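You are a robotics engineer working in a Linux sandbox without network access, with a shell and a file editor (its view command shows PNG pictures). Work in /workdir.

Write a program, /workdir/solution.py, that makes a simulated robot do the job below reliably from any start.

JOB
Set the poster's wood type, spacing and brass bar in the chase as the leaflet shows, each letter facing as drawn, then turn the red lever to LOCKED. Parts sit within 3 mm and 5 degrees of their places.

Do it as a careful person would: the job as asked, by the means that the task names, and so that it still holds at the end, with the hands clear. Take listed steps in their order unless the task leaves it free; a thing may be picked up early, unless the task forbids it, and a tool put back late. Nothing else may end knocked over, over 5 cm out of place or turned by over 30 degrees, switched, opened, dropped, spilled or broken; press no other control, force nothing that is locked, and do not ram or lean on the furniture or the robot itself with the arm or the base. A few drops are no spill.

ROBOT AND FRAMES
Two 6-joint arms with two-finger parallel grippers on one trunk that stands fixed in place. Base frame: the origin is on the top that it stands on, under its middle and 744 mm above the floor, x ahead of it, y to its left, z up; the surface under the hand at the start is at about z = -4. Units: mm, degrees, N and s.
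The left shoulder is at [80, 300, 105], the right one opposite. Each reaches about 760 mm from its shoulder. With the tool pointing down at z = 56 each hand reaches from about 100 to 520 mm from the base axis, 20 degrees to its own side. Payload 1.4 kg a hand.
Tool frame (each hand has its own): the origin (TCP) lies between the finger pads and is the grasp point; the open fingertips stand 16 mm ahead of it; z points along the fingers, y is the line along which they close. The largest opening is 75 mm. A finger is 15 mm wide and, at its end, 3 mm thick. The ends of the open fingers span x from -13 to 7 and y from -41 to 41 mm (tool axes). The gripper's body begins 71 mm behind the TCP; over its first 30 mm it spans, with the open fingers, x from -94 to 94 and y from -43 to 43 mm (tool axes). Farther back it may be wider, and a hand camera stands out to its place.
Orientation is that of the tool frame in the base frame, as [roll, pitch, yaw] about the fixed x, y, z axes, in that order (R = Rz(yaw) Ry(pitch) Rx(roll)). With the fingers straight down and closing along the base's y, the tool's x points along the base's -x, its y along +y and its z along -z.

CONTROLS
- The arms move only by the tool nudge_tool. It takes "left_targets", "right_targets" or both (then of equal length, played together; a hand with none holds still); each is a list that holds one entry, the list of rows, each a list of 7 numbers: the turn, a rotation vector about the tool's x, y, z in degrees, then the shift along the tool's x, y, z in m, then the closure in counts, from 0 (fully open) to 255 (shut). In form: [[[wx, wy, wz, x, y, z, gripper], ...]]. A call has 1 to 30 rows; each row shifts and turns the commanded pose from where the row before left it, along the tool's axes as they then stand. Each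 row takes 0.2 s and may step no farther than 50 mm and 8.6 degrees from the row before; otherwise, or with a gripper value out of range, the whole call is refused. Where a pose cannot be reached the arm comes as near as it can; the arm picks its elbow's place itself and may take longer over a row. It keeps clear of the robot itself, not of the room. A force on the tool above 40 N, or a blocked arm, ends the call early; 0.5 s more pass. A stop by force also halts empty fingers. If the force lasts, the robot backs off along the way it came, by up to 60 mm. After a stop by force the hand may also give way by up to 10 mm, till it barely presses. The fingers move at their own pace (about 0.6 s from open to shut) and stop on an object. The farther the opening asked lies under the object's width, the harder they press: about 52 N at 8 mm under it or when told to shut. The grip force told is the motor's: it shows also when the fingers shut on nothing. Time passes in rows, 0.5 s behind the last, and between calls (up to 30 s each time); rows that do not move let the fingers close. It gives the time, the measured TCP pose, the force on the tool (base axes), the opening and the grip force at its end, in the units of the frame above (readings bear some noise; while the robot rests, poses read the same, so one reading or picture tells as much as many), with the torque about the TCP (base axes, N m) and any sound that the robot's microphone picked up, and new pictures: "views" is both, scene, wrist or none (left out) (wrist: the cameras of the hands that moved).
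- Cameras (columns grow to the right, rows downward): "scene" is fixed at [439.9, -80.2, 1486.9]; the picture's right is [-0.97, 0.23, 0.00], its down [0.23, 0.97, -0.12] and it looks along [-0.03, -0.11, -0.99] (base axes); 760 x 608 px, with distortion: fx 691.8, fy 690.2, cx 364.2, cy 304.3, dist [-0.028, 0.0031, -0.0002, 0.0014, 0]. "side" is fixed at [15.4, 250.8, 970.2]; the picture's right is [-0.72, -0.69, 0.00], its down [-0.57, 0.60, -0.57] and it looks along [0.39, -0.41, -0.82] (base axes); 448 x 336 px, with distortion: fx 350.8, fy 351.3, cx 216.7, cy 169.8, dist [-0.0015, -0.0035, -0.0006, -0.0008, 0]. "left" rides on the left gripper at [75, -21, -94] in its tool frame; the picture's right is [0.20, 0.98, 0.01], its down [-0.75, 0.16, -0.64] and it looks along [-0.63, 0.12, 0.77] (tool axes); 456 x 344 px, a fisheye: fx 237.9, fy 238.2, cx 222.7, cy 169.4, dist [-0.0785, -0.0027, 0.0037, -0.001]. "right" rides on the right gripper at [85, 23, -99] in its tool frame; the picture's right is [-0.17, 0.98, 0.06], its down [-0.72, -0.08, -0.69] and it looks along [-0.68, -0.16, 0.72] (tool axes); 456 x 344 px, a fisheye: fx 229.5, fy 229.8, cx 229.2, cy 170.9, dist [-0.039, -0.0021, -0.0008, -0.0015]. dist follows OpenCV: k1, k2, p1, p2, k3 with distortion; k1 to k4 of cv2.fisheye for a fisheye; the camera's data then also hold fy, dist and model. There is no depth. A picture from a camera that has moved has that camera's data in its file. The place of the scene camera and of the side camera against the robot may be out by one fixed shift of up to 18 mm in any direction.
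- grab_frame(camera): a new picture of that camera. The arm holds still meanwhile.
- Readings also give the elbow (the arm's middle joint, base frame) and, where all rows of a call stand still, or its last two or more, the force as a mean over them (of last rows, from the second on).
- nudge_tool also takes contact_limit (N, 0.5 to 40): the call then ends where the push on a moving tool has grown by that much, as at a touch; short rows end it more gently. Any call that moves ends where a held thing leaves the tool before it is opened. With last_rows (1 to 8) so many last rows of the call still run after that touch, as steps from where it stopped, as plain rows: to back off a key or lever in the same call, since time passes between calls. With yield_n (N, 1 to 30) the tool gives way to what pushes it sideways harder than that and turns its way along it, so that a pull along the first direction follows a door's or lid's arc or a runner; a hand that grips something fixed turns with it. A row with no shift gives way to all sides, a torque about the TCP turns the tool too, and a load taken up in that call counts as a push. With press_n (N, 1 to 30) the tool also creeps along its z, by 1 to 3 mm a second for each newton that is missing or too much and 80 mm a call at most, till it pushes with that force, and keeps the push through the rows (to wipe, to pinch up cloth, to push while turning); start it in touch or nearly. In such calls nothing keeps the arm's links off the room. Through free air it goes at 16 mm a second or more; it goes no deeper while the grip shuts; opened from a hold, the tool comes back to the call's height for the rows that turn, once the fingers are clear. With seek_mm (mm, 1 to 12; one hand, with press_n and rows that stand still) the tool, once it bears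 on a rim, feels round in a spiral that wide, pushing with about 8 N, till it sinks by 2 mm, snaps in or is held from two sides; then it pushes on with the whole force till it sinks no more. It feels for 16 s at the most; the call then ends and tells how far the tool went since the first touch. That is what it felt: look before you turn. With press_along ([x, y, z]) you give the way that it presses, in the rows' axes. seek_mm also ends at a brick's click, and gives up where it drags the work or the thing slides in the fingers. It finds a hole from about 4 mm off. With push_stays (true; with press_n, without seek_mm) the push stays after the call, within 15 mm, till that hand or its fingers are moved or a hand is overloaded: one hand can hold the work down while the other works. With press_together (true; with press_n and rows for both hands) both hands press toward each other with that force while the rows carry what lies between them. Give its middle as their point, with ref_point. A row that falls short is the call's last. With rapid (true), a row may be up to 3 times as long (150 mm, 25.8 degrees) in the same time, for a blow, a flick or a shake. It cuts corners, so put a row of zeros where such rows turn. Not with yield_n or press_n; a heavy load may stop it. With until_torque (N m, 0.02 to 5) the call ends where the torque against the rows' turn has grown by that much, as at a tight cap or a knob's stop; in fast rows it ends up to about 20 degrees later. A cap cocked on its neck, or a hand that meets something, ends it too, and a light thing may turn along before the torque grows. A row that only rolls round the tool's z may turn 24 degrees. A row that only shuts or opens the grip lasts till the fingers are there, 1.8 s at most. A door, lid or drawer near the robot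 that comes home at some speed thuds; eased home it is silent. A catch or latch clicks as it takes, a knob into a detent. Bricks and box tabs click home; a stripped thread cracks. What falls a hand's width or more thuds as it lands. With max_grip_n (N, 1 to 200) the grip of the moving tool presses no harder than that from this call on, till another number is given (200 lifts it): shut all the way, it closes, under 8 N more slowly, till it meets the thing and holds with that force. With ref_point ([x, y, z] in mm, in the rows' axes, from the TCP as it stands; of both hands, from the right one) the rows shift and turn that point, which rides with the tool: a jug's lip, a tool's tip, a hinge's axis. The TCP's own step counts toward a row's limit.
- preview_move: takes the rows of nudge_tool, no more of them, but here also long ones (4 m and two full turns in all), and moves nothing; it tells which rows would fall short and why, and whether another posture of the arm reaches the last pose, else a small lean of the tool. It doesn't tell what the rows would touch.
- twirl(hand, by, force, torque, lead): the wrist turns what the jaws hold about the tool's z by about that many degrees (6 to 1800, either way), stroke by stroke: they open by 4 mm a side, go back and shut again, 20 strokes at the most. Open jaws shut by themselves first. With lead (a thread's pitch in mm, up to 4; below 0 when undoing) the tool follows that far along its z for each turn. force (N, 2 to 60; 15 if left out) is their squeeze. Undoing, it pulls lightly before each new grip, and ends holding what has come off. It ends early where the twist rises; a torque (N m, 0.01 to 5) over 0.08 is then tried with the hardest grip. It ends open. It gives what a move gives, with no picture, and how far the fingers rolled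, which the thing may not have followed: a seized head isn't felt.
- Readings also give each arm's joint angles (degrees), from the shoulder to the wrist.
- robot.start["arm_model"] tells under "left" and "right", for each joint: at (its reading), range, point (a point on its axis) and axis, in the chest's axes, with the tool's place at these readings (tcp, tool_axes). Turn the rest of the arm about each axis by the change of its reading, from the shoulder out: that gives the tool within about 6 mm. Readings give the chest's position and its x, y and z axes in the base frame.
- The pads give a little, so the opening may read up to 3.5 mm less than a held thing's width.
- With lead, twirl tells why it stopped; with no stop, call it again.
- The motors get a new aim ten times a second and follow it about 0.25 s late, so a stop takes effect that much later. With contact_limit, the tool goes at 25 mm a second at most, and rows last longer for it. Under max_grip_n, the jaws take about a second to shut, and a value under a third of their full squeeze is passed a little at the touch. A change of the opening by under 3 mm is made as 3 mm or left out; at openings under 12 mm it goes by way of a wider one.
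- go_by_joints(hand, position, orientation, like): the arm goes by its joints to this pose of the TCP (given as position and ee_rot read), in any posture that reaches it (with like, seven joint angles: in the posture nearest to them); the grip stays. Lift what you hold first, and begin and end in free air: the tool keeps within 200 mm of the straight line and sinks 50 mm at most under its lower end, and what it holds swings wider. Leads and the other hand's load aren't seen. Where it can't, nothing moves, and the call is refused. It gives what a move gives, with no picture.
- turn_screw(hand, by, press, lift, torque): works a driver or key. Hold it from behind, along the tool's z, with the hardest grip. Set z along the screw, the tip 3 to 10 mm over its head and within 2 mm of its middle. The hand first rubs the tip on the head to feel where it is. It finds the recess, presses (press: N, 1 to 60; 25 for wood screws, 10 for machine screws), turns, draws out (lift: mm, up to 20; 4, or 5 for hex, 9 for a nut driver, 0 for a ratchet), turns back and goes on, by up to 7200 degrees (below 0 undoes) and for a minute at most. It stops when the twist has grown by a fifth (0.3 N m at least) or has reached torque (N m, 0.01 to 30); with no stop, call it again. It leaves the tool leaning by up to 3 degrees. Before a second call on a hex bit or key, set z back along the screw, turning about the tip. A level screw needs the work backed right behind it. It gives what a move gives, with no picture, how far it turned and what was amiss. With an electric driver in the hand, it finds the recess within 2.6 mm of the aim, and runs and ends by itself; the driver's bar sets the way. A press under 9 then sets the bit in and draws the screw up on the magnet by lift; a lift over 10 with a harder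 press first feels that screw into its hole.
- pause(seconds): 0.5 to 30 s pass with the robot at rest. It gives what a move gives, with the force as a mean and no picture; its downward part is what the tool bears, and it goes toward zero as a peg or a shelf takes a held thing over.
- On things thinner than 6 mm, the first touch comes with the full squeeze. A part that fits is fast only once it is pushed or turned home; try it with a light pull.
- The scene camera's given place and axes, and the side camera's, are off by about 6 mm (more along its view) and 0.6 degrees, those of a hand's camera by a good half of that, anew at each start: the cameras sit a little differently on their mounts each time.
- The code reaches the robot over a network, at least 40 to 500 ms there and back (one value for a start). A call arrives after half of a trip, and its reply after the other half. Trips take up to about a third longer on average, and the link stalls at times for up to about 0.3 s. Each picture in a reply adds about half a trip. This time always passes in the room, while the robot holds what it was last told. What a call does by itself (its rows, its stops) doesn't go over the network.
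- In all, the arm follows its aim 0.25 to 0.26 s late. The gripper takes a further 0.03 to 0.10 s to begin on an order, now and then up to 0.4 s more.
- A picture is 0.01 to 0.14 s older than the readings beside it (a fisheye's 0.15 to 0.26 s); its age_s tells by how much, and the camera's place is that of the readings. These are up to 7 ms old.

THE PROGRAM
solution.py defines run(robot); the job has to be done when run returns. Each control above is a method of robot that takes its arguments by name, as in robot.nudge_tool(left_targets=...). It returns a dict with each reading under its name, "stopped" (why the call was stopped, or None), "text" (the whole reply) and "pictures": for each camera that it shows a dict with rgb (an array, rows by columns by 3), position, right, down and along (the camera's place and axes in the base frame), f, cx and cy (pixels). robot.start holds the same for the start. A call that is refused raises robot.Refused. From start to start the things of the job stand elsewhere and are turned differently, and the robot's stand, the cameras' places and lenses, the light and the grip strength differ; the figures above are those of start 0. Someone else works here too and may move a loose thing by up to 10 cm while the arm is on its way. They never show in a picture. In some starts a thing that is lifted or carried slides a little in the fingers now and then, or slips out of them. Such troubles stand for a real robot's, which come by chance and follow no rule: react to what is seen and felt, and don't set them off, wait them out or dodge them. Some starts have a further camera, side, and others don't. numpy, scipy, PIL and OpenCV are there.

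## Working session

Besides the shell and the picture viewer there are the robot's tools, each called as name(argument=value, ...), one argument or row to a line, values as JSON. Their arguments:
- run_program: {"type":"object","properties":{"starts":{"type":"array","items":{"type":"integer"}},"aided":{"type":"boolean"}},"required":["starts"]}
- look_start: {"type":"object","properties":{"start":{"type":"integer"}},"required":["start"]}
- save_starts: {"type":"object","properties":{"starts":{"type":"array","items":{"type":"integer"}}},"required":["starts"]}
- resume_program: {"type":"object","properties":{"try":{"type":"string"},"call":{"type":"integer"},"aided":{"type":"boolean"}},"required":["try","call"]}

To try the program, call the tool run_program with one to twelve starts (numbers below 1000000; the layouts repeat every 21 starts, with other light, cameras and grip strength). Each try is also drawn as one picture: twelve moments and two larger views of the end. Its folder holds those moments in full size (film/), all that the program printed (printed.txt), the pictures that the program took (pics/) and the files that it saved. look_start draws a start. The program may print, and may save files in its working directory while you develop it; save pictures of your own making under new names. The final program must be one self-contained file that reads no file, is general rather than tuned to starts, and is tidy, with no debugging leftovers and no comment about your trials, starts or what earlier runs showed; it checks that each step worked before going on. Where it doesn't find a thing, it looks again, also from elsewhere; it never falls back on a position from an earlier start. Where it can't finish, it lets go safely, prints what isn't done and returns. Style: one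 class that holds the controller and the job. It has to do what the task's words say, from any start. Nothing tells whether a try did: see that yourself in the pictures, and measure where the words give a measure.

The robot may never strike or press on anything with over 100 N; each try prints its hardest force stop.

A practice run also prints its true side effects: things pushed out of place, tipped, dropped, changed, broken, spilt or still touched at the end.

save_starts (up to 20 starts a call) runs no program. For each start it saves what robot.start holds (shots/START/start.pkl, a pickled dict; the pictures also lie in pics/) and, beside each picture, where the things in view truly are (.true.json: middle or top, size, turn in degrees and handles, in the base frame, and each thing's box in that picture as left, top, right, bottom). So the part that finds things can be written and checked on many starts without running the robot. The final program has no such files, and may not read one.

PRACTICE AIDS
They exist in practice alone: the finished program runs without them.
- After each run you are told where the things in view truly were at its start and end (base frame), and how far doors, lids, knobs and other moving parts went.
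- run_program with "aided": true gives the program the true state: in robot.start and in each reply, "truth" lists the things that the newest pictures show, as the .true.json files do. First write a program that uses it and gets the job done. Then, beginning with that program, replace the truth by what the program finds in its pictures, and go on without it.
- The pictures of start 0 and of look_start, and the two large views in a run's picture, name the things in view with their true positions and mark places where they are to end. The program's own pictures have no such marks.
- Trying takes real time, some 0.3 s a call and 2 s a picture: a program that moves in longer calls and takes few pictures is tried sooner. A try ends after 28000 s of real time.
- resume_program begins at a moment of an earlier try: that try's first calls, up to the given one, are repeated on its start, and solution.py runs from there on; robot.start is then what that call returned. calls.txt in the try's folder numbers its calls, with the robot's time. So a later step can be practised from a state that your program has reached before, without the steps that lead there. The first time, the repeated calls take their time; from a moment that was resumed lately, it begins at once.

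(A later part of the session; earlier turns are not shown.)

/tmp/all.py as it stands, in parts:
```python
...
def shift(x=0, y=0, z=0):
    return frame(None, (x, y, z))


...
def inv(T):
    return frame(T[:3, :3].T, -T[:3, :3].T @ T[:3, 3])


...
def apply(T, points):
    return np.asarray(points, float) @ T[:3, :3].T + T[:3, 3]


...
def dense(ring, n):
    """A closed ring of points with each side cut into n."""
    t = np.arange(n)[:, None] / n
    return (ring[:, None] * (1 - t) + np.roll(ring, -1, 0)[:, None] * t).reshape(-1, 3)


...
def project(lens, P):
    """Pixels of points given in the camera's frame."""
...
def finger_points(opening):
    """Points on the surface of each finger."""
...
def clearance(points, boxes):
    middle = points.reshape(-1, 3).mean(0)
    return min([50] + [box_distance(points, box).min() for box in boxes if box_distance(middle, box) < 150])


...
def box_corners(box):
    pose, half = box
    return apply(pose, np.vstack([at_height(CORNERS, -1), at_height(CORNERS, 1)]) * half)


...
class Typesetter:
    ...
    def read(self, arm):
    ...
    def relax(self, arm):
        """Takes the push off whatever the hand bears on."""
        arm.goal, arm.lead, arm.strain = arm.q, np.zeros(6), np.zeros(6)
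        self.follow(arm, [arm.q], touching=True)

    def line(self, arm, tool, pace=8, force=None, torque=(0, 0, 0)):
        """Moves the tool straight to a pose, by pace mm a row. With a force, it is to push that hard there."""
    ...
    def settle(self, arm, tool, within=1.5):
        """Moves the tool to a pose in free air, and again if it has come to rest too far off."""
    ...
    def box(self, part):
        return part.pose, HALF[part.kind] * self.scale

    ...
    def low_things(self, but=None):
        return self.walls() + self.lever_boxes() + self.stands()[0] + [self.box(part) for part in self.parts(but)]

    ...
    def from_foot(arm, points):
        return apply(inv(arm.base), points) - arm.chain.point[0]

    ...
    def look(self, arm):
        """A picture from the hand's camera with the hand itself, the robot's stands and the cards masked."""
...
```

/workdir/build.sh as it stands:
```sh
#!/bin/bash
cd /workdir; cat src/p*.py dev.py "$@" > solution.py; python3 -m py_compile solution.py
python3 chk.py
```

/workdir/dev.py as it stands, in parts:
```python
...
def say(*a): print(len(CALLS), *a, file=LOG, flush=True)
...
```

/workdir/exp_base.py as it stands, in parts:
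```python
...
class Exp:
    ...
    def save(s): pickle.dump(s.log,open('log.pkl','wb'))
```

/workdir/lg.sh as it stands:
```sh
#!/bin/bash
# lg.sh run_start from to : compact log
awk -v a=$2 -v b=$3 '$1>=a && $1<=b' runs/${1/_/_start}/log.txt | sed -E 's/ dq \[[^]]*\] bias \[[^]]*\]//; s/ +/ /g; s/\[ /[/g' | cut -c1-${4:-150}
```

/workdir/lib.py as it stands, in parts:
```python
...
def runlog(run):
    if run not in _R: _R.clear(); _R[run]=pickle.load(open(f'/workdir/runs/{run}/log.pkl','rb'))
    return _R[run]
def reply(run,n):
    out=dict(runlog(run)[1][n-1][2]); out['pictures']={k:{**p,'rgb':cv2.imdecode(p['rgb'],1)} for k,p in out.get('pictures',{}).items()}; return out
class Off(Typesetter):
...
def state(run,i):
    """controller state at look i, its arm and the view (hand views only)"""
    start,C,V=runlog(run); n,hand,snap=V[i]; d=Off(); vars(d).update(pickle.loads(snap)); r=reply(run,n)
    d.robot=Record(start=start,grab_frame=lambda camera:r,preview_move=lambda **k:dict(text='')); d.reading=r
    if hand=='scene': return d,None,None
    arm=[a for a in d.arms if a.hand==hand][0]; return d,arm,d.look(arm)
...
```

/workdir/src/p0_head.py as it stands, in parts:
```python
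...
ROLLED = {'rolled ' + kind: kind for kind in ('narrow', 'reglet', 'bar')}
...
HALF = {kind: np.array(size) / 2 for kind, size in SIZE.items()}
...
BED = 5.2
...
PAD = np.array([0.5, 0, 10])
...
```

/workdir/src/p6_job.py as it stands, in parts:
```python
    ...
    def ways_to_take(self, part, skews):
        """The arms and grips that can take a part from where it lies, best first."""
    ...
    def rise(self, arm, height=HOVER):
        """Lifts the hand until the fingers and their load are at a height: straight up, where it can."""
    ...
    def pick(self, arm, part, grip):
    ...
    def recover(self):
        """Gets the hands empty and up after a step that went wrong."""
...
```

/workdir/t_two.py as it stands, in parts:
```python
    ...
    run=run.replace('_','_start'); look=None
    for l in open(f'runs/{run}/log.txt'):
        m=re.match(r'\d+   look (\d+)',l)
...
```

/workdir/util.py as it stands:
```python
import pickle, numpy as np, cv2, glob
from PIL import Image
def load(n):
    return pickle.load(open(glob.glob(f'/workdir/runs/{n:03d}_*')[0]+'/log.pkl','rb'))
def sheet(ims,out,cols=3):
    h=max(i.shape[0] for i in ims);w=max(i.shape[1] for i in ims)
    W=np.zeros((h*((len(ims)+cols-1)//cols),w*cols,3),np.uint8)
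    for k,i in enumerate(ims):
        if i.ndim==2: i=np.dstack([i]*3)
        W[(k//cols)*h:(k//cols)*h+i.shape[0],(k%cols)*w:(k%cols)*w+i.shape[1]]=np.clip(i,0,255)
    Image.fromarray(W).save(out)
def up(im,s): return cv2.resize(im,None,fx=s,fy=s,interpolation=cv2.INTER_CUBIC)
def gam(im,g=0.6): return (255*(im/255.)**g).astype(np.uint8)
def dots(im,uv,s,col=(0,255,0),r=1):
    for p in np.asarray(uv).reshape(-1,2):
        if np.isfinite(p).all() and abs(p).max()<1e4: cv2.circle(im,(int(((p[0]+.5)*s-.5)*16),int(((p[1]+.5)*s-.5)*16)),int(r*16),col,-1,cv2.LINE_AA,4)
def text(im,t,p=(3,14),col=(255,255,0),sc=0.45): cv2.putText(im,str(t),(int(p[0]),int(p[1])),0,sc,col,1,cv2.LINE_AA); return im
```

```bash
cd /workdir && for s in 308 304; do echo == $s; ./lg.sh 033_$s 45 999 100 | grep -v " mv \| edges \| look \|take_in\| cal \| LOAD\|refit\|TUMBLED\|DOWN\|PLAN" ; done;  ./lg.sh 033_304 66 82 150 | grep " mv "; grep -n "def box_corners" -A5 src/p*.py
```

```text
== 308
58 INSPECT narrow (108.7 192.8 2.1 y76.0 t0.0) fix [-2.03 -3.52 1.55]
68 TUMBLE narrow
81 TOPPLED narrow
87 INSPECT reglet (157.6 -167.0 2.1 y80.9 t0.0) fix [-0.72 2. -2.41]
97 TUMBLE reglet
108 TOPPLED reglet
114 INSPECT bar (38.8 240.1 2.1 y101.0 t0.0) fix [-1.46 -3.41 0.27]
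122 TUMBLE bar
134 TOPPLED bar
139 INSPECT narrow (101.4 -189.2 2.1 y94.2 t0.0) fix [-1.37 3.59 1.2 ]
148 TUMBLE narrow
161 TOPPLED narrow
166 INSPECT rolled narrow (112.1 207.2 3.5 y74.1 t0.0) fix [3.39 5.46 -1.69]
175 TROUBLE the rolled narrow lies on another side
181 INSPECT rolled bar (39.0 243.0 0.9 y101.2 t0.0) fix [0. 0. 2.12]
181 TROUBLE the rolled bar does not lie as it seemed to
185 INSPECT rolled bar (39.0 243.0 0.9 y101.4 t0.0) fix [0.86 -0.83 1.26]
193 TROUBLE the rolled bar lies on another side
201 INSPECT rolled narrow (98.6 -183.0 3.5 y95.8 t0.0) fix [-0.87 1.12 2.23]
211 TROUBLE the rolled narrow lies on another side
214 DRAG rolled reglet (173.4 -169.9 0.9 y81.0 t0.0) None 1.4s
214 SHOVE rolled reglet (173.4 -169.9 0.9 y81.0 t0.0) ('right', array([409.05, 40.83, -63.89]), '(17
214 ROOM rolled reglet
217 INSPECT narrow (98.6 -183.0 2.1 y96.9 t0.0) fix [-3.71 1.11 0.68]
229 DRAG rolled reglet (173.4 -169.9 0.9 y81.0 t0.0) None 1.3s
229 SHOVE rolled reglet (173.4 -169.9 0.9 y81.0 t0.0) ('right', array([409.05, 40.83, -63.89]), '(16
229 ROOM rolled reglet
232 INSPECT rolled reglet (173.4 -169.9 0.9 y80.6 t0.0) fix [-0.33 1.55 3.87]
243 time 366 in calls 292 sim 495.1
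== 304
61 INSPECT narrow (26.6 -251.0 2.0 y7.9 t0.0) fix [-0.84 2.16 1.19]
71 TUMBLE narrow
84 TOPPLED narrow
88 INSPECT reglet (-93.9 -305.4 2.0 y119.0 t0.0) fix [-1.3 9.21 -2.18]
98 TUMBLE reglet
112 TOPPLED reglet
115 INSPECT bar (124.9 239.4 2.0 y85.8 t0.0) fix [-0.71 -2.4 0.94]
124 TUMBLE bar
138 TOPPLED bar
141 INSPECT narrow (-87.7 361.9 2.0 y94.6 t0.0) fix [0.3 -7.62 0.15]
150 TUMBLE narrow
161 TOPPLED narrow
164 INSPECT rolled narrow (42.3 -248.8 3.3 y9.5 t0.0) fix [5.96 1.64 -2.02]
174 TROUBLE the rolled narrow lies on another side
300 INSPECT rolled reglet (-81.3 -299.1 0.9 y119.6 t0.0) fix [5.17 13.01 2.68]
311 TROUBLE the rolled reglet lies on another side
317 INSPECT rolled bar (154.0 273.4 0.9 y87.0 t0.0) fix [0. 0. 4.07]
317 TROUBLE the rolled bar does not lie as it seemed to
321 INSPECT rolled bar (154.0 273.4 0.9 y87.0 t0.0) fix [0.69 -0.84 -0.44]
331 TUMBLE rolled bar
345 INSPECT rolled narrow (-88.8 376.7 3.3 y93.9 t0.0) fix [0.09 -1.04 0.35]
353 TUMBLE rolled narrow
368 INSPECT rolled bar (169.5 272.9 0.9 y87.5 t0.0) fix [14.52 -0.78 1.26]
380 TUMBLE rolled bar
395 TROUBLE the rolled narrow is not where it was
396 DRAG rolled bar (185.3 272.6 0.9 y87.2 t0.0) None 1.5s
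396 SHOVE rolled bar (185.3 272.6 0.9 y87.2 t0.0) None 4.6s
396 ROOM rolled bar
396 TROUBLE a place cannot be looked at
397 DRAG rolled bar (185.3 272.6 0.9 y87.2 t0.0) None 1.5s
397 SHOVE rolled bar (185.3 272.6 0.9 y87.2 t0.0) None 4.3s
397 ROOM rolled bar
397 TROUBLE a place cannot be looked at
398 SHOVE rolled bar (185.3 272.6 0.9 y87.2 t0.0) None 4.4s
398 DRAG rolled bar (185.3 272.6 0.9 y87.2 t0.0) None 1.5s
398 ROOM rolled bar
398 TROUBLE the rolled bar cannot be taken
404 time 419 in calls 326 sim 545.4
66 mv l 5 T (27.3 -249.9 11.7 y-82.2 t0.1) [0.98 -0.3 5.79] e65 w 33.8 [1.1, -1.6, 6.7] 
67 mv l 2 T (27.3 -249.9 11.8 y-82.2 t0.1) [0.88 -0.31 8.1 ] e65 w 33.8 [2.3, -2.6, 6.4] 
68 mv l 1 T (27.2 -249.4 12.5 y-82.3 t0.1) [-0.15 0.48 0.71] e65 w 33.8 [-2.6, 2.3, 0.5] 
69 mv l 1 (27.5 -249.4 15.8 y-82.3 t0.2) [0.07 1.43 -0. ] e64 w 33.8 [-1.8, 2.9, -0.2] 
70 mv l 1 (27.4 -250.2 15.7 y-81.9 t0.1) [0.51 1.11 -0.11] e64 w 33.8 [0.0, 0.7, 0.2] 
71 mv l 3 T (27.7 -250.1 15.6 y-81.9 t0.1) [-0.17 -0.32 -0.1 ] e64 w 16.7 [0.1, 1.4, 0.5] 
72 mv l 1 T (27.4 -250.1 15.7 y-81.9 t0.1) [0.81 0.97 0.11] e64 w 16.7 [-0.1, 0.8, 0.8] 
73 mv l 3 T (27.4 -250.1 15.6 y-82.0 t0.1) [0.99 1.19 0.02] e64 w 27.9 [-0.6, 1.6, -1.1] 
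74 mv l 7 (27.8 -249.6 64.7 y-81.9 t0.2) [0.58 0.71 -0.85] e53 w 27.9 [-1.5, 1.2, -0.3] 
75 mv l 5 (22.4 -251.1 29.7 y-81.7 t0.1) [1.44 -1.42 -0.3 ] e62 w 27.9 [3.8, -4.8, 0.8] 
76 mv l 1 (20.8 -250.2 28.2 y-81.9 t0.4) [1.64 1.17 -1.75] e63 w 27.9 [3.2, -2.7, 0.5] 
77 mv l 1 (20.1 -250.6 28.3 y-81.9 t0.4) [0.98 0.71 -1.66] e63 w 27.9 [2.2, -2.4, 0.5] 
78 mv l 1 (19.3 -250.6 28.5 y-82.1 t0.1) [0.2 0.72 -1.48] e64 w 27.9 [1.2, -0.8, -0.1] 
79 mv l 5 T (19.2 -251.5 24.5 y-82.2 t0.5) [0.05 -0.2 5.52] e65 w 27.6 [1.7, -3.7, 6.5] 
80 mv l 2 T (19.2 -251.5 24.5 y-82.2 t0.5) [0.05 -0.2 5.52] e65 w 27.6 [2.2, -4.0, 6.7] 
81 mv l 12 T (39.8 -248.9 20.1 y-81.9 t0.5) [-0.24 1. 1.17] e59 w 27.9 [-3.5, 4.7, -1.5] 
82 mv l 2 T (40.0 -249.2 20.5 y-81.9 t0.5) [-0.01 0.62 1.56] e59 w 27.9 [-2.6, 3.5, -0.5] 
src/p3_cards.py:24:def box_corners(box):
src/p3_cards.py-25-    pose, half = box
src/p3_cards.py-26-    return apply(pose, np.vstack([at_height(CORNERS, -1), at_height(CORNERS, 1)]) * half)
src/p3_cards.py-27-
src/p3_cards.py-28-
```

```bash
cd /workdir && cat > t_shed.py <<'E'
from lib import *
from PIL import Image
import sys,re
ims=[]
for run in sys.argv[1:]:
  run=run.replace('_','_start'); start,C,V=runlog(run); log=open(f'runs/{run}/log.txt').read()
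  for a,b in re.findall(r'(\d+) TUMBLE .*?\n(\d+) TUMBLED',log,re.S):
    for i,(n,hand,_) in enumerate(V):
        if int(a)<=n<=int(b) and hand!='scene':
            d,arm,v=state(run,i); c=project(v.lens,apply(inv(arm.mount),(0,0,15))).astype(int)
            rgb=reply(run,n)['pictures'][hand]['rgb']; im=cv2.resize(rgb[c[1]-45:c[1]+45,c[0]-45:c[0]+45],None,fx=2.4,fy=2.4,interpolation=cv2.INTER_CUBIC); im=(255*(im/255.)**.7).astype(np.uint8); text(im,str(n),(5,15),(255,0,0)); ims.append(im)
while len(ims)%6: ims.append(ims[0]*0)
Image.fromarray(np.vstack([np.hstack(ims[k:k+6]) for k in range(0,len(ims),6)])).save('v/a.png')
E
python3 t_shed.py 033_308 033_304
```

```text
(no output)
```

View /workdir/v/a.png

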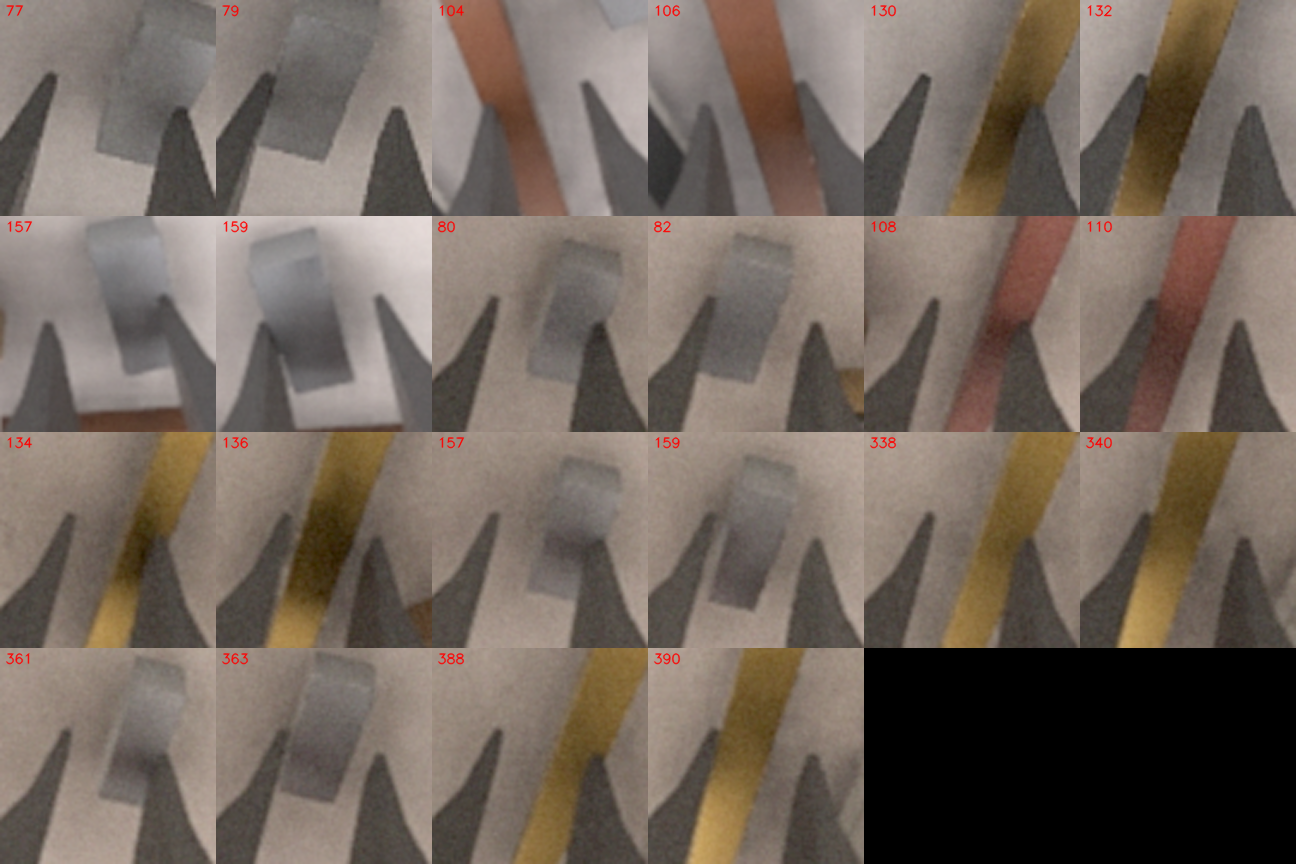

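```bash
cd /workdir && cat > j_exp.py <<'E'
def job(d):
    def rigged():
        for kind in ['reglet', 'bar', 'narrow']:
            try:
                ways = [(p, *w) for p in d.loose if p.kind == kind and d.from_foot(d.arms[0], p.pose[:3, 3])[0] > 100 for w in itertools.islice((w for w in d.ways_to_take(p, (0,)) if w[1].width < 25), 1)]
                if not ways: continue
                part, arm, grip = max(ways, key=lambda w: clearance(dense(box_corners(d.box(w[0]))[4:], 8), d.low_things(w[0]) + d.cards))
                ROLLED[kind] = kind; d.pick(arm, part, grip); del ROLLED[kind]
                both = 2 * d.scale * (HALF[kind].sum() - HALF[kind].max()); floor = -BED * d.scale; home = d.tool(arm); n = 0
                for press, pace in ((6, 2), (3, 2), (4, 6)):
                    for dd in (2, 3.5, 5, 6.5):
                        tool, w = home.copy(), arm.width; tool[:2, 3] = d.tool(arm)[:2, 3]
                        way = tool[:2, 1] * (-1 if (tool - home)[:2, 3] @ tool[:2, 1] > 0 else 1)
                        d.relax(arm); arm.load = None; d.grip(arm, 34)
                        up = floor + both - w - 0.65 - apply(tool, finger_points(arm.width))[..., 2].min()
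                        d.line(arm, shift(z=up + 6) @ tool)
                        start = shift(*-((arm.width - w - 0.65) / 2 + dd) * way, up) @ tool
                        d.settle(arm, shift(z=5) @ start, within=0.9); tr = []
                        for drawn in (0, 3, 6, 9, 12, 15, 18, 23) if (press, pace) == (6, 2) else (0, 23):
                            d.line(arm, shift(*drawn * way, -press) @ start, pace=pace if drawn else 2, force=(0, 0, 0))
                            e = apply(d.tool(arm), PAD) - apply(start, PAD); tr.append('%.1f/%.1f' % (e[:2] @ way, e[2]))
                            if press == 6 and dd in (3.5, 5) and drawn in (0, 3, 6, 9, 12, 15): d.look(arm)
                        d.line(arm, shift(*23 * way, -up) @ start); d.grip(arm, 0)
                        say('EXP', kind, 'press', press, 'pace', pace, 'd', dd, 'w', w, '->', arm.width, 'OK' if abs(w - arm.width) > 1 else '--', *tr)
                        if arm.width < 5: raise RuntimeError('lost')
                d.grip(arm, 30); d.rise(arm); d.loose.append(part)
            except RuntimeError as e:
                ROLLED.pop(kind, 0); say('RIG', e); d.recover()
    d.work = rigged
    d.run()
E
./build.sh j_exp.py
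```

```text
find_parts undefined {'DEBUG'}
turn_lever undefined {'say'}
work undefined {'say'}
```

run_program(
  starts=[304],
)

```text
start 304: the program ran to its end; ended at 787 s after 572 calls; force stops 0; side effects: none; picture: runs/034_start304/film.png
truly, at the start (base frame, mm): poster letter p middle [325.0, -252.0, 5.0], turned -179.0 degrees; poster letter r middle [392.0, 475.0, 5.0], turned -51.0 degrees; poster letter i middle [391.0, -55.0, 5.0], turned 111.0 degrees; poster letter n middle [143.0, 276.0, 5.0], turned -123.0 degrees; poster letter t middle [270.0, 500.0, 5.0], turned -144.0 degrees; narrow spacing block middle [320.0, -40.0, 1.0], turned -180.0 degrees; reglet strip middle [197.0, -91.0, 1.0], turned 114.0 degrees; poster letter f middle [461.0, 586.0, 5.0], turned -49.0 degrees; poster letter a middle [373.0, -121.0, 5.0], turned -163.0 degrees; poster letter i middle [494.0, 324.0, 5.0], turned -3.0 degrees; poster letter r middle [296.0, 378.0, 5.0], turned -140.0 degrees; wide spacing block middle [432.0, 62.0, 1.0], turned 141.0 degrees; reglet strip middle [85.0, 100.0, 1.0], turned 1.0 degrees; poster letter m middle [138.0, -130.0, 5.0], turned 138.0 degrees; poster letter a middle [366.0, 397.0, 5.0], turned 106.0 degrees; poster letter y middle [79.0, -76.0, 5.0], turned -27.0 degrees
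truly, at the end (base frame, mm): poster letter p middle [325.0, -252.0, 5.0], turned -179.0 degrees; poster letter r middle [392.0, 475.0, 5.0], turned -51.0 degrees; poster letter i middle [391.0, -55.0, 5.0], turned 111.0 degrees; poster letter n middle [143.0, 276.0, 5.0], turned -123.0 degrees; poster letter t middle [270.0, 500.0, 5.0], turned -144.0 degrees; narrow spacing block middle [320.0, -40.0, 1.0], turned -180.0 degrees; reglet strip middle [200.0, -88.0, 0.0], turned 114.0 degrees; poster letter f middle [461.0, 586.0, 5.0], turned -49.0 degrees; poster letter a middle [373.0, -121.0, 5.0], turned -163.0 degrees; poster letter i middle [494.0, 324.0, 5.0], turned -3.0 degrees; poster letter r middle [296.0, 378.0, 5.0], turned -140.0 degrees; wide spacing block middle [432.0, 62.0, 1.0], turned 141.0 degrees; reglet strip middle [85.0, 100.0, 1.0], turned 1.0 degrees; poster letter m middle [138.0, -130.0, 5.0], turned 138.0 degrees; poster letter a middle [366.0, 397.0, 5.0], turned 106.0 degrees; poster letter y middle [79.0, -76.0, 5.0], turned -27.0 degrees
```

```bash
cd /workdir && grep "EXP\|RIG" runs/034_start304/log.txt
```

```text
90 EXP reglet press 6 pace 2 d 2 w 11.8 -> 11.8 -- -0.2/-0.9 0.2/-0.6 4.0/-0.4 7.9/-1.4 9.6/-2.1 13.4/-4.1 16.8/-4.3 21.7/-5.3
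112 EXP reglet press 6 pace 2 d 3.5 w 11.8 -> 11.8 -- -0.5/-0.9 0.0/-0.8 3.9/-0.5 8.3/-0.5 11.7/-1.9 14.8/-2.9 16.9/-4.1 21.8/-3.9
132 EXP reglet press 6 pace 2 d 5 w 11.8 -> 11.8 -- 0.4/-0.2 0.8/-0.4 2.7/-0.1 8.7/0.0 10.7/-0.9 14.4/-2.2 18.1/-3.5 23.3/-3.3
149 EXP reglet press 6 pace 2 d 6.5 w 11.8 -> 11.8 -- -0.1/-0.9 0.3/-0.4 0.8/-0.2 1.1/-0.1 4.1/0.2 11.1/0.5 13.9/-0.8 19.8/-1.9
159 EXP reglet press 3 pace 2 d 2 w 11.8 -> 11.8 -- -0.5/-0.7 21.9/-3.9
168 EXP reglet press 3 pace 2 d 3.5 w 11.8 -> 11.8 -- -0.9/-0.3 17.3/-1.2
176 EXP reglet press 3 pace 2 d 5 w 11.8 -> 11.8 -- -0.5/-0.8 19.9/-1.5
187 EXP reglet press 3 pace 2 d 6.5 w 11.8 -> 11.8 -- -0.8/-0.7 21.3/-2.3
196 EXP reglet press 4 pace 6 d 2 w 11.8 -> 11.8 -- 0.3/-0.9 20.3/-1.8
206 EXP reglet press 4 pace 6 d 3.5 w 11.8 -> 11.8 -- -0.2/-0.7 18.9/-2.9
216 EXP reglet press 4 pace 6 d 5 w 11.8 -> 13.9 OK -0.2/-0.9 22.0/-4.3
227 EXP reglet press 4 pace 6 d 6.5 w 13.9 -> 13.9 -- 0.2/-1.1 17.9/-2.2
259 EXP bar press 6 pace 2 d 2 w 12.4 -> 14.9 OK 0.4/0.3 0.9/1.1 1.3/1.3 2.2/1.1 6.5/0.8 15.8/-5.2 18.3/-8.4 23.9/-7.8
281 EXP bar press 6 pace 2 d 3.5 w 14.9 -> 14.6 -- 1.5/0.0 1.9/0.0 2.1/0.3 6.4/-4.3 10.9/-4.0 13.9/-4.2 19.0/-3.2 22.2/-3.7
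303 EXP bar press 6 pace 2 d 5 w 14.6 -> 14.6 -- 0.1/-0.4 0.6/-0.2 0.9/0.0 4.1/0.0 7.2/-4.1 14.0/-3.9 17.9/-4.0 23.2/-3.7
320 EXP bar press 6 pace 2 d 6.5 w 14.6 -> 14.6 -- -1.4/0.2 -1.3/0.7 -1.0/1.0 -0.4/1.6 0.7/1.2 2.9/1.6 4.9/1.5 18.5/-5.7
329 EXP bar press 3 pace 2 d 2 w 14.6 -> 14.6 -- -0.1/0.1 20.6/-1.5
341 EXP bar press 3 pace 2 d 3.5 w 14.6 -> 14.9 -- -0.0/0.1 21.7/-4.0
352 EXP bar press 3 pace 2 d 5 w 14.9 -> 14.6 -- 1.5/0.0 23.0/-1.7
361 EXP bar press 3 pace 2 d 6.5 w 14.6 -> 14.6 -- -0.2/0.4 21.2/-3.2
373 EXP bar press 4 pace 6 d 2 w 14.6 -> 14.6 -- 1.3/-0.1 20.9/-2.0
382 EXP bar press 4 pace 6 d 3.5 w 14.6 -> 14.9 -- -0.9/0.1 21.1/-6.9
392 EXP bar press 4 pace 6 d 5 w 14.9 -> 14.6 -- -1.0/0.2 23.1/-6.3
403 EXP bar press 4 pace 6 d 6.5 w 14.6 -> 14.6 -- 1.0/-0.5 20.5/-4.6
431 EXP narrow press 6 pace 2 d 2 w 16.7 -> 16.7 -- 0.7/-1.6 2.4/-1.2 4.5/-1.4 8.5/-2.6 10.9/-6.3 14.6/-5.4 17.1/-5.3 23.2/-5.7
452 EXP narrow press 6 pace 2 d 3.5 w 16.7 -> 16.7 -- -1.0/-1.3 -1.0/-0.8 -0.1/-0.3 3.0/-0.0 9.2/-0.9 14.6/-5.0 17.9/-6.8 22.4/-6.7
472 EXP narrow press 6 pace 2 d 5 w 16.7 -> 14.3 OK 0.2/-1.3 0.3/-0.7 2.4/-0.3 5.4/-0.4 10.2/-1.3 14.2/-5.7 17.0/-6.2 21.8/-5.4
487 EXP narrow press 6 pace 2 d 6.5 w 14.3 -> 16.7 OK 1.5/-1.4 1.8/-1.1 4.1/-0.5 9.8/-0.9 13.4/-1.8 13.8/-6.8 17.9/-5.6 23.3/-4.8
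496 EXP narrow press 3 pace 2 d 2 w 16.7 -> 16.7 -- 0.3/-1.4 21.1/-3.8
505 EXP narrow press 3 pace 2 d 3.5 w 16.7 -> 16.7 -- -0.4/-1.1 20.4/-3.3
515 EXP narrow press 3 pace 2 d 5 w 16.7 -> 16.7 -- -0.6/-1.0 20.9/-2.8
525 EXP narrow press 3 pace 2 d 6.5 w 16.7 -> 16.7 -- 0.9/-1.4 22.2/-5.3
535 EXP narrow press 4 pace 6 d 2 w 16.7 -> 16.7 -- -0.7/-1.1 20.6/-4.6
545 EXP narrow press 4 pace 6 d 3.5 w 16.7 -> 14.3 OK -0.8/-1.2 23.3/-3.8
555 EXP narrow press 4 pace 6 d 5 w 14.3 -> 16.7 OK 0.1/-1.3 21.3/-3.8
565 EXP narrow press 4 pace 6 d 6.5 w 16.7 -> 0.0 OK -0.5/-1.2 19.6/-0.9
565 RIG lost
```

```bash
cd /workdir && ls && wc -l src/*.py && cat build.sh && cat src/p0_head.py
```

```text
__pycache__
a10.py
a11.py
a2.py
a3.py
a5.py
a9.py
b1.py
b10.py
b2.py
b3.py
b4.py
b5.py
b6.py
b7.py
b8.py
b9.py
build.sh
c1.py
c2.py
c3.py
c4.py
c5.py
c6.py
c7.py
c8.py
c9.py
cal4.pkl
chk.py
d1.py
d2.py
d3.py
d4.py
d5.py
d6.py
d7.py
d8.py
d9.py
det.pkl
dev.py
e1.py
e2.py
e3.py
e4.py
e5.py
e6.py
e7.py
ed.py
edge.py
exp_base.py
f1.py
f10.py
f2.py
f3.py
f4.py
f5.py
f6.py
f7.py
f8.py
f9.py
fin.py
g1.py
g2.py
g3.py
g4.py
g5.py
g6.pkl
g6.py
g7.py
g8.py
g9.pkl
g9.py
geo.py
j_exp.py
j_roll.py
j_top.py
lev.pkl
lg.sh
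lib.py
mont.py
near.pkl
old
parts.py
pics
plotstate.py
pv.pkl
runs
scenes.pkl
ser.pkl
shots
sm.py
solution.py
spacer_scenes.pkl
spacer_views.pkl
spacers.pkl
src
start0
surveys.pkl
t_cd.py
t_cd2.py
t_clip.py
t_f.py
t_i.py
t_i2.py
t_ink.py
t_load.py
t_load2.py
t_load3.py
t_load4.py
t_look.py
t_marg.py
t_n.py
t_p.py
t_pen.py
t_q.py
t_rim.py
t_roll.py
t_shed.py
t_sur.py
t_tab.py
t_two.py
util.py
v
vw.py
x1.py
x2.py
x3.py
x4.py
x5.py
   105 src/p0_head.py
   199 src/p1_geometry.py
   127 src/p2_edges.py
    28 src/p3_cards.py
   318 src/p4_parts.py
   535 src/p5_class.py
   727 src/p6_job.py
     3 src/p9_tail.py
  2042 total
#!/bin/bash
cd /workdir; cat src/p*.py dev.py "$@" > solution.py; python3 -m py_compile solution.py
python3 chk.py
"""Sets the poster's type, spacing and brass bar in the chase and locks it."""
import contextlib
import functools
import itertools
import re
from types import SimpleNamespace as Record

import cv2
import numpy as np
from numpy.linalg import norm
from scipy.ndimage import gaussian_filter1d, maximum_filter1d
from scipy.optimize import least_squares
from scipy.spatial.transform import Rotation

DEG = np.pi / 180
JOINTS = [0, 1, 3, 4, 5, 6]
WRIST = (-44, 0, -170)
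INNER, WALL, WALL_TOP, WALL_FOOT = np.array([109.05, 72.2]), 16.9, 12.85, -1.3
NORMALS = np.array([[1, 0, 0], [0, 1, 0], [-1, 0, 0], [0, -1, 0.0]])
CORNERS = np.array([[1, -1], [1, 1], [-1, 1], [-1, -1.0]])
EDGE_BIAS = 0.17

# The two cards lean back on stands: width, height and printed patches (middle, height, width, tallness, darkening).
CARD_LEAN = 30 * DEG
CARDS = [(430, 310, [(a, b, 44, 58, 1) for a in (-155, -52, 52, 155) for b in (133, 222)]
          + [(-104, 50, 54, 72, 1), (104, 50, 54, 72, 1), (0, 291, 396, 12, 1)]),
         (254, 317, [(0, 143, 208, 279, 1), (0, 143, 168, 241, -0.3)])]

# Parts: x along the width, y to the top of the letter, z up. A part on its side is a kind of its own; a fallen
# letter faces x.
WIDTH = {'P': 25.5, 'R': 28.3, 'I': 14.1, 'N': 31.1, 'T': 27, 'F': 22.7, 'A': 32.6, 'M': 39.7, 'Y': 29.7, '9': 24.1}
FALLEN = {'fallen ' + letter: letter for letter in WIDTH}
ROLLED = {'rolled ' + kind: kind for kind in ('narrow', 'reglet', 'bar')}
RIGHTED = {**FALLEN, **ROLLED}
OTHER_SIDE = {**ROLLED, **{kind: rolled for rolled, kind in ROLLED.items()}}
SIZE = {**{letter: (width, 40, 22) for letter, width in WIDTH.items()},
        **{kind: (22, 40, WIDTH[letter]) for kind, letter in FALLEN.items()},
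        'narrow': (16.6, 40, 14.1), 'wide': (44.9, 40, 14.1), 'reglet': (142.8, 12, 14.1), 'bar': (142.8, 12, 14.1),
        'rolled narrow': (14.1, 40, 16.6), 'rolled reglet': (142.8, 14.1, 12), 'rolled bar': (142.8, 14.1, 12)}
HALF = {kind: np.array(size) / 2 for kind, size in SIZE.items()}
BRASS = ('bar', 'rolled bar')
STRIPS = ('reglet', 'rolled reglet') + BRASS
SPACERS = ('narrow', 'rolled narrow', 'wide')
EITHER_WAY = ('I', 'N') + SPACERS + STRIPS
RELIEF = 2.5
CAP = 19
GLYPH = {
    'I': [[(-6.1, -CAP), (-6.1, CAP), (6.1, CAP), (6.1, -CAP)]],
    'T': [[(-12.4, CAP), (12.4, CAP), (12.4, 11.6), (5.6, 11.6), (5.6, -CAP), (-5.6, -CAP), (-5.6, 11.6),
           (-12.4, 11.6)]],
    'F': [[(10.4, -CAP), (-0.6, -CAP), (-0.6, -2.3), (-9.3, -2.3), (-9.3, 5.3), (-0.6, 5.3), (-0.6, 11.6),
           (-10.4, 11.6), (-10.4, CAP), (10.4, CAP)]],
    'R': [[(13.4, CAP), (13.4, -CAP), (2.3, -CAP), (2.3, -2.8), (-2.3, -3.2), (-2.3, -CAP), (-13.2, -CAP), (-13, -4),
           (-9, 0.5), (-13, 5), (-13, 13), (-10, 17.5), (-4, CAP)],
          [(-2.3, 4.5), (2.3, 4.5), (2.3, 11.7), (-2.3, 11.7)]],
    'P': [[(12, CAP), (12, -CAP), (1, -CAP), (1, -3.5), (-6, -3), (-11.5, 2), (-12, 12), (-9, 17.5), (-3, CAP)],
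          [(-2.5, 4), (1, 4), (1, 11.7), (-2.5, 11.7)]],
    'N': [[(-14.7, -CAP), (-14.7, CAP), (-4.7, CAP), (-4.7, 1), (4.5, CAP), (14.7, CAP), (14.7, -CAP), (4.7, -CAP),
           (4.7, -1), (-4.5, -CAP)]],
    'A': [[(-15.4, -CAP), (-9.3, CAP), (9.3, CAP), (15.4, -CAP), (4.2, -CAP), (3.2, -13), (-3.2, -13), (-4.2, -CAP)],
          [(-2.5, -5.7), (2.5, -5.7), (0, 12)]],
    'M': [[(-19, -CAP), (-19, CAP), (-4, CAP), (0, -1), (4, CAP), (19, CAP), (19, -CAP), (10, -CAP), (10, 6),
           (4, -CAP), (-4, -CAP), (-10, 6), (-10, -CAP)]],
    'Y': [[(-14, CAP), (-3, CAP), (0, 8), (3, CAP), (14, CAP), (5.3, -6), (5.3, -CAP), (-5.3, -CAP), (-5.3, -6)]],
    '9': [[(-11, 11), (-8, 17), (0, CAP), (8, 17), (11, 11), (11, 0), (8, -4.5), (-1.5, -4), (-1.5, -11), (1.5, -11),
           (2, -7.5), (11, -7.5), (10.5, -14), (6, -18.3), (-3, -CAP), (-8.5, -17), (-11, -11)],
          [(-1.7, 2.5), (1.7, 2.5), (1.7, 11.5), (-1.7, 11.5)]],
}
FAMILIES = (tuple(GLYPH), ('reglet', 'bar'), ('narrow', 'wide'), tuple(FALLEN), *((kind,) for kind in ROLLED))

# Colours are relative to the bare table; TONES turns them into lightness, warmth and tint.
INK = (0.4, 0.38, 0.36)
COLOUR = {**dict.fromkeys([*GLYPH, *FALLEN], (1.02, 0.85, 0.6)), **dict.fromkeys(STRIPS, (0.76, 0.48, 0.37)),
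          **dict.fromkeys(BRASS, (1.0, 0.79, 0.37))}
GLEAMS, GLARE = (0.65, 0.9, 1.2, 1.9), 1.15
TONES = np.array([[1 / 3, 1 / 3, 1 / 3], [1.5, 0, -1.5], [1, -2, 1]], np.float32).T
FAINT = np.array([0.04, 0.06, 0.08], np.float32)

# The forme from the far wall to the lever; each line from the robot's right to its left.
FORME = [('P', 'R', 'I', 'N', 'T', 'narrow'), ('reglet',), ('F', 'A', 'I', 'R', 'wide'), ('reglet',),
         ('M', 'A', 'Y', 'narrow', '9'), ('bar',)]
SHORT = 11
BED = 5.2
PIVOT, CAM_TOP, LEVER_TOP, LEVER_WIDTH = np.array([-65.2, 0]), 8.2, 18.3, 6.8
OPEN, LOCKED = 120 * DEG, 240 * DEG

# The hand, in the tool's frame (mm). A finger: z, x of its back edge, its thickness.
FINGER = np.array([(15.5, -3, 2.5), (0, -16, 4.6), (-13, -28, 6.8), (-43, -56, 19.5), (-71, -70, 24)])
FINGER_FRONT = 7.3
PALM = np.array([(-94, y, z) for y in range(-44, 45, 11) for z in (-71, -86, -101)])
PAD = np.array([0.5, 0, 10])
WIDEST = 75
SLACK = np.array([0.18, 0.66, 0.5, 0.35, 0.25, 0.13]) * DEG
BAR_WEIGHT = 2.0
STIFFNESS = np.array([80, 80, 80, 40, 10, 10]) * 1000
TILTS = (0, 10, -10, 20, -20, 28, -28, 36, -33)
RIGHTING = 68 * DEG
PLAY = 0.17 * DEG
FOLDED = np.array([0, 12, 92, 76, 90, 0]) * DEG
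STRETCHED = 36 * DEG
BODY_ZONE = 160
HOVER = 42
MAST_LEAN = 15 * DEG
```

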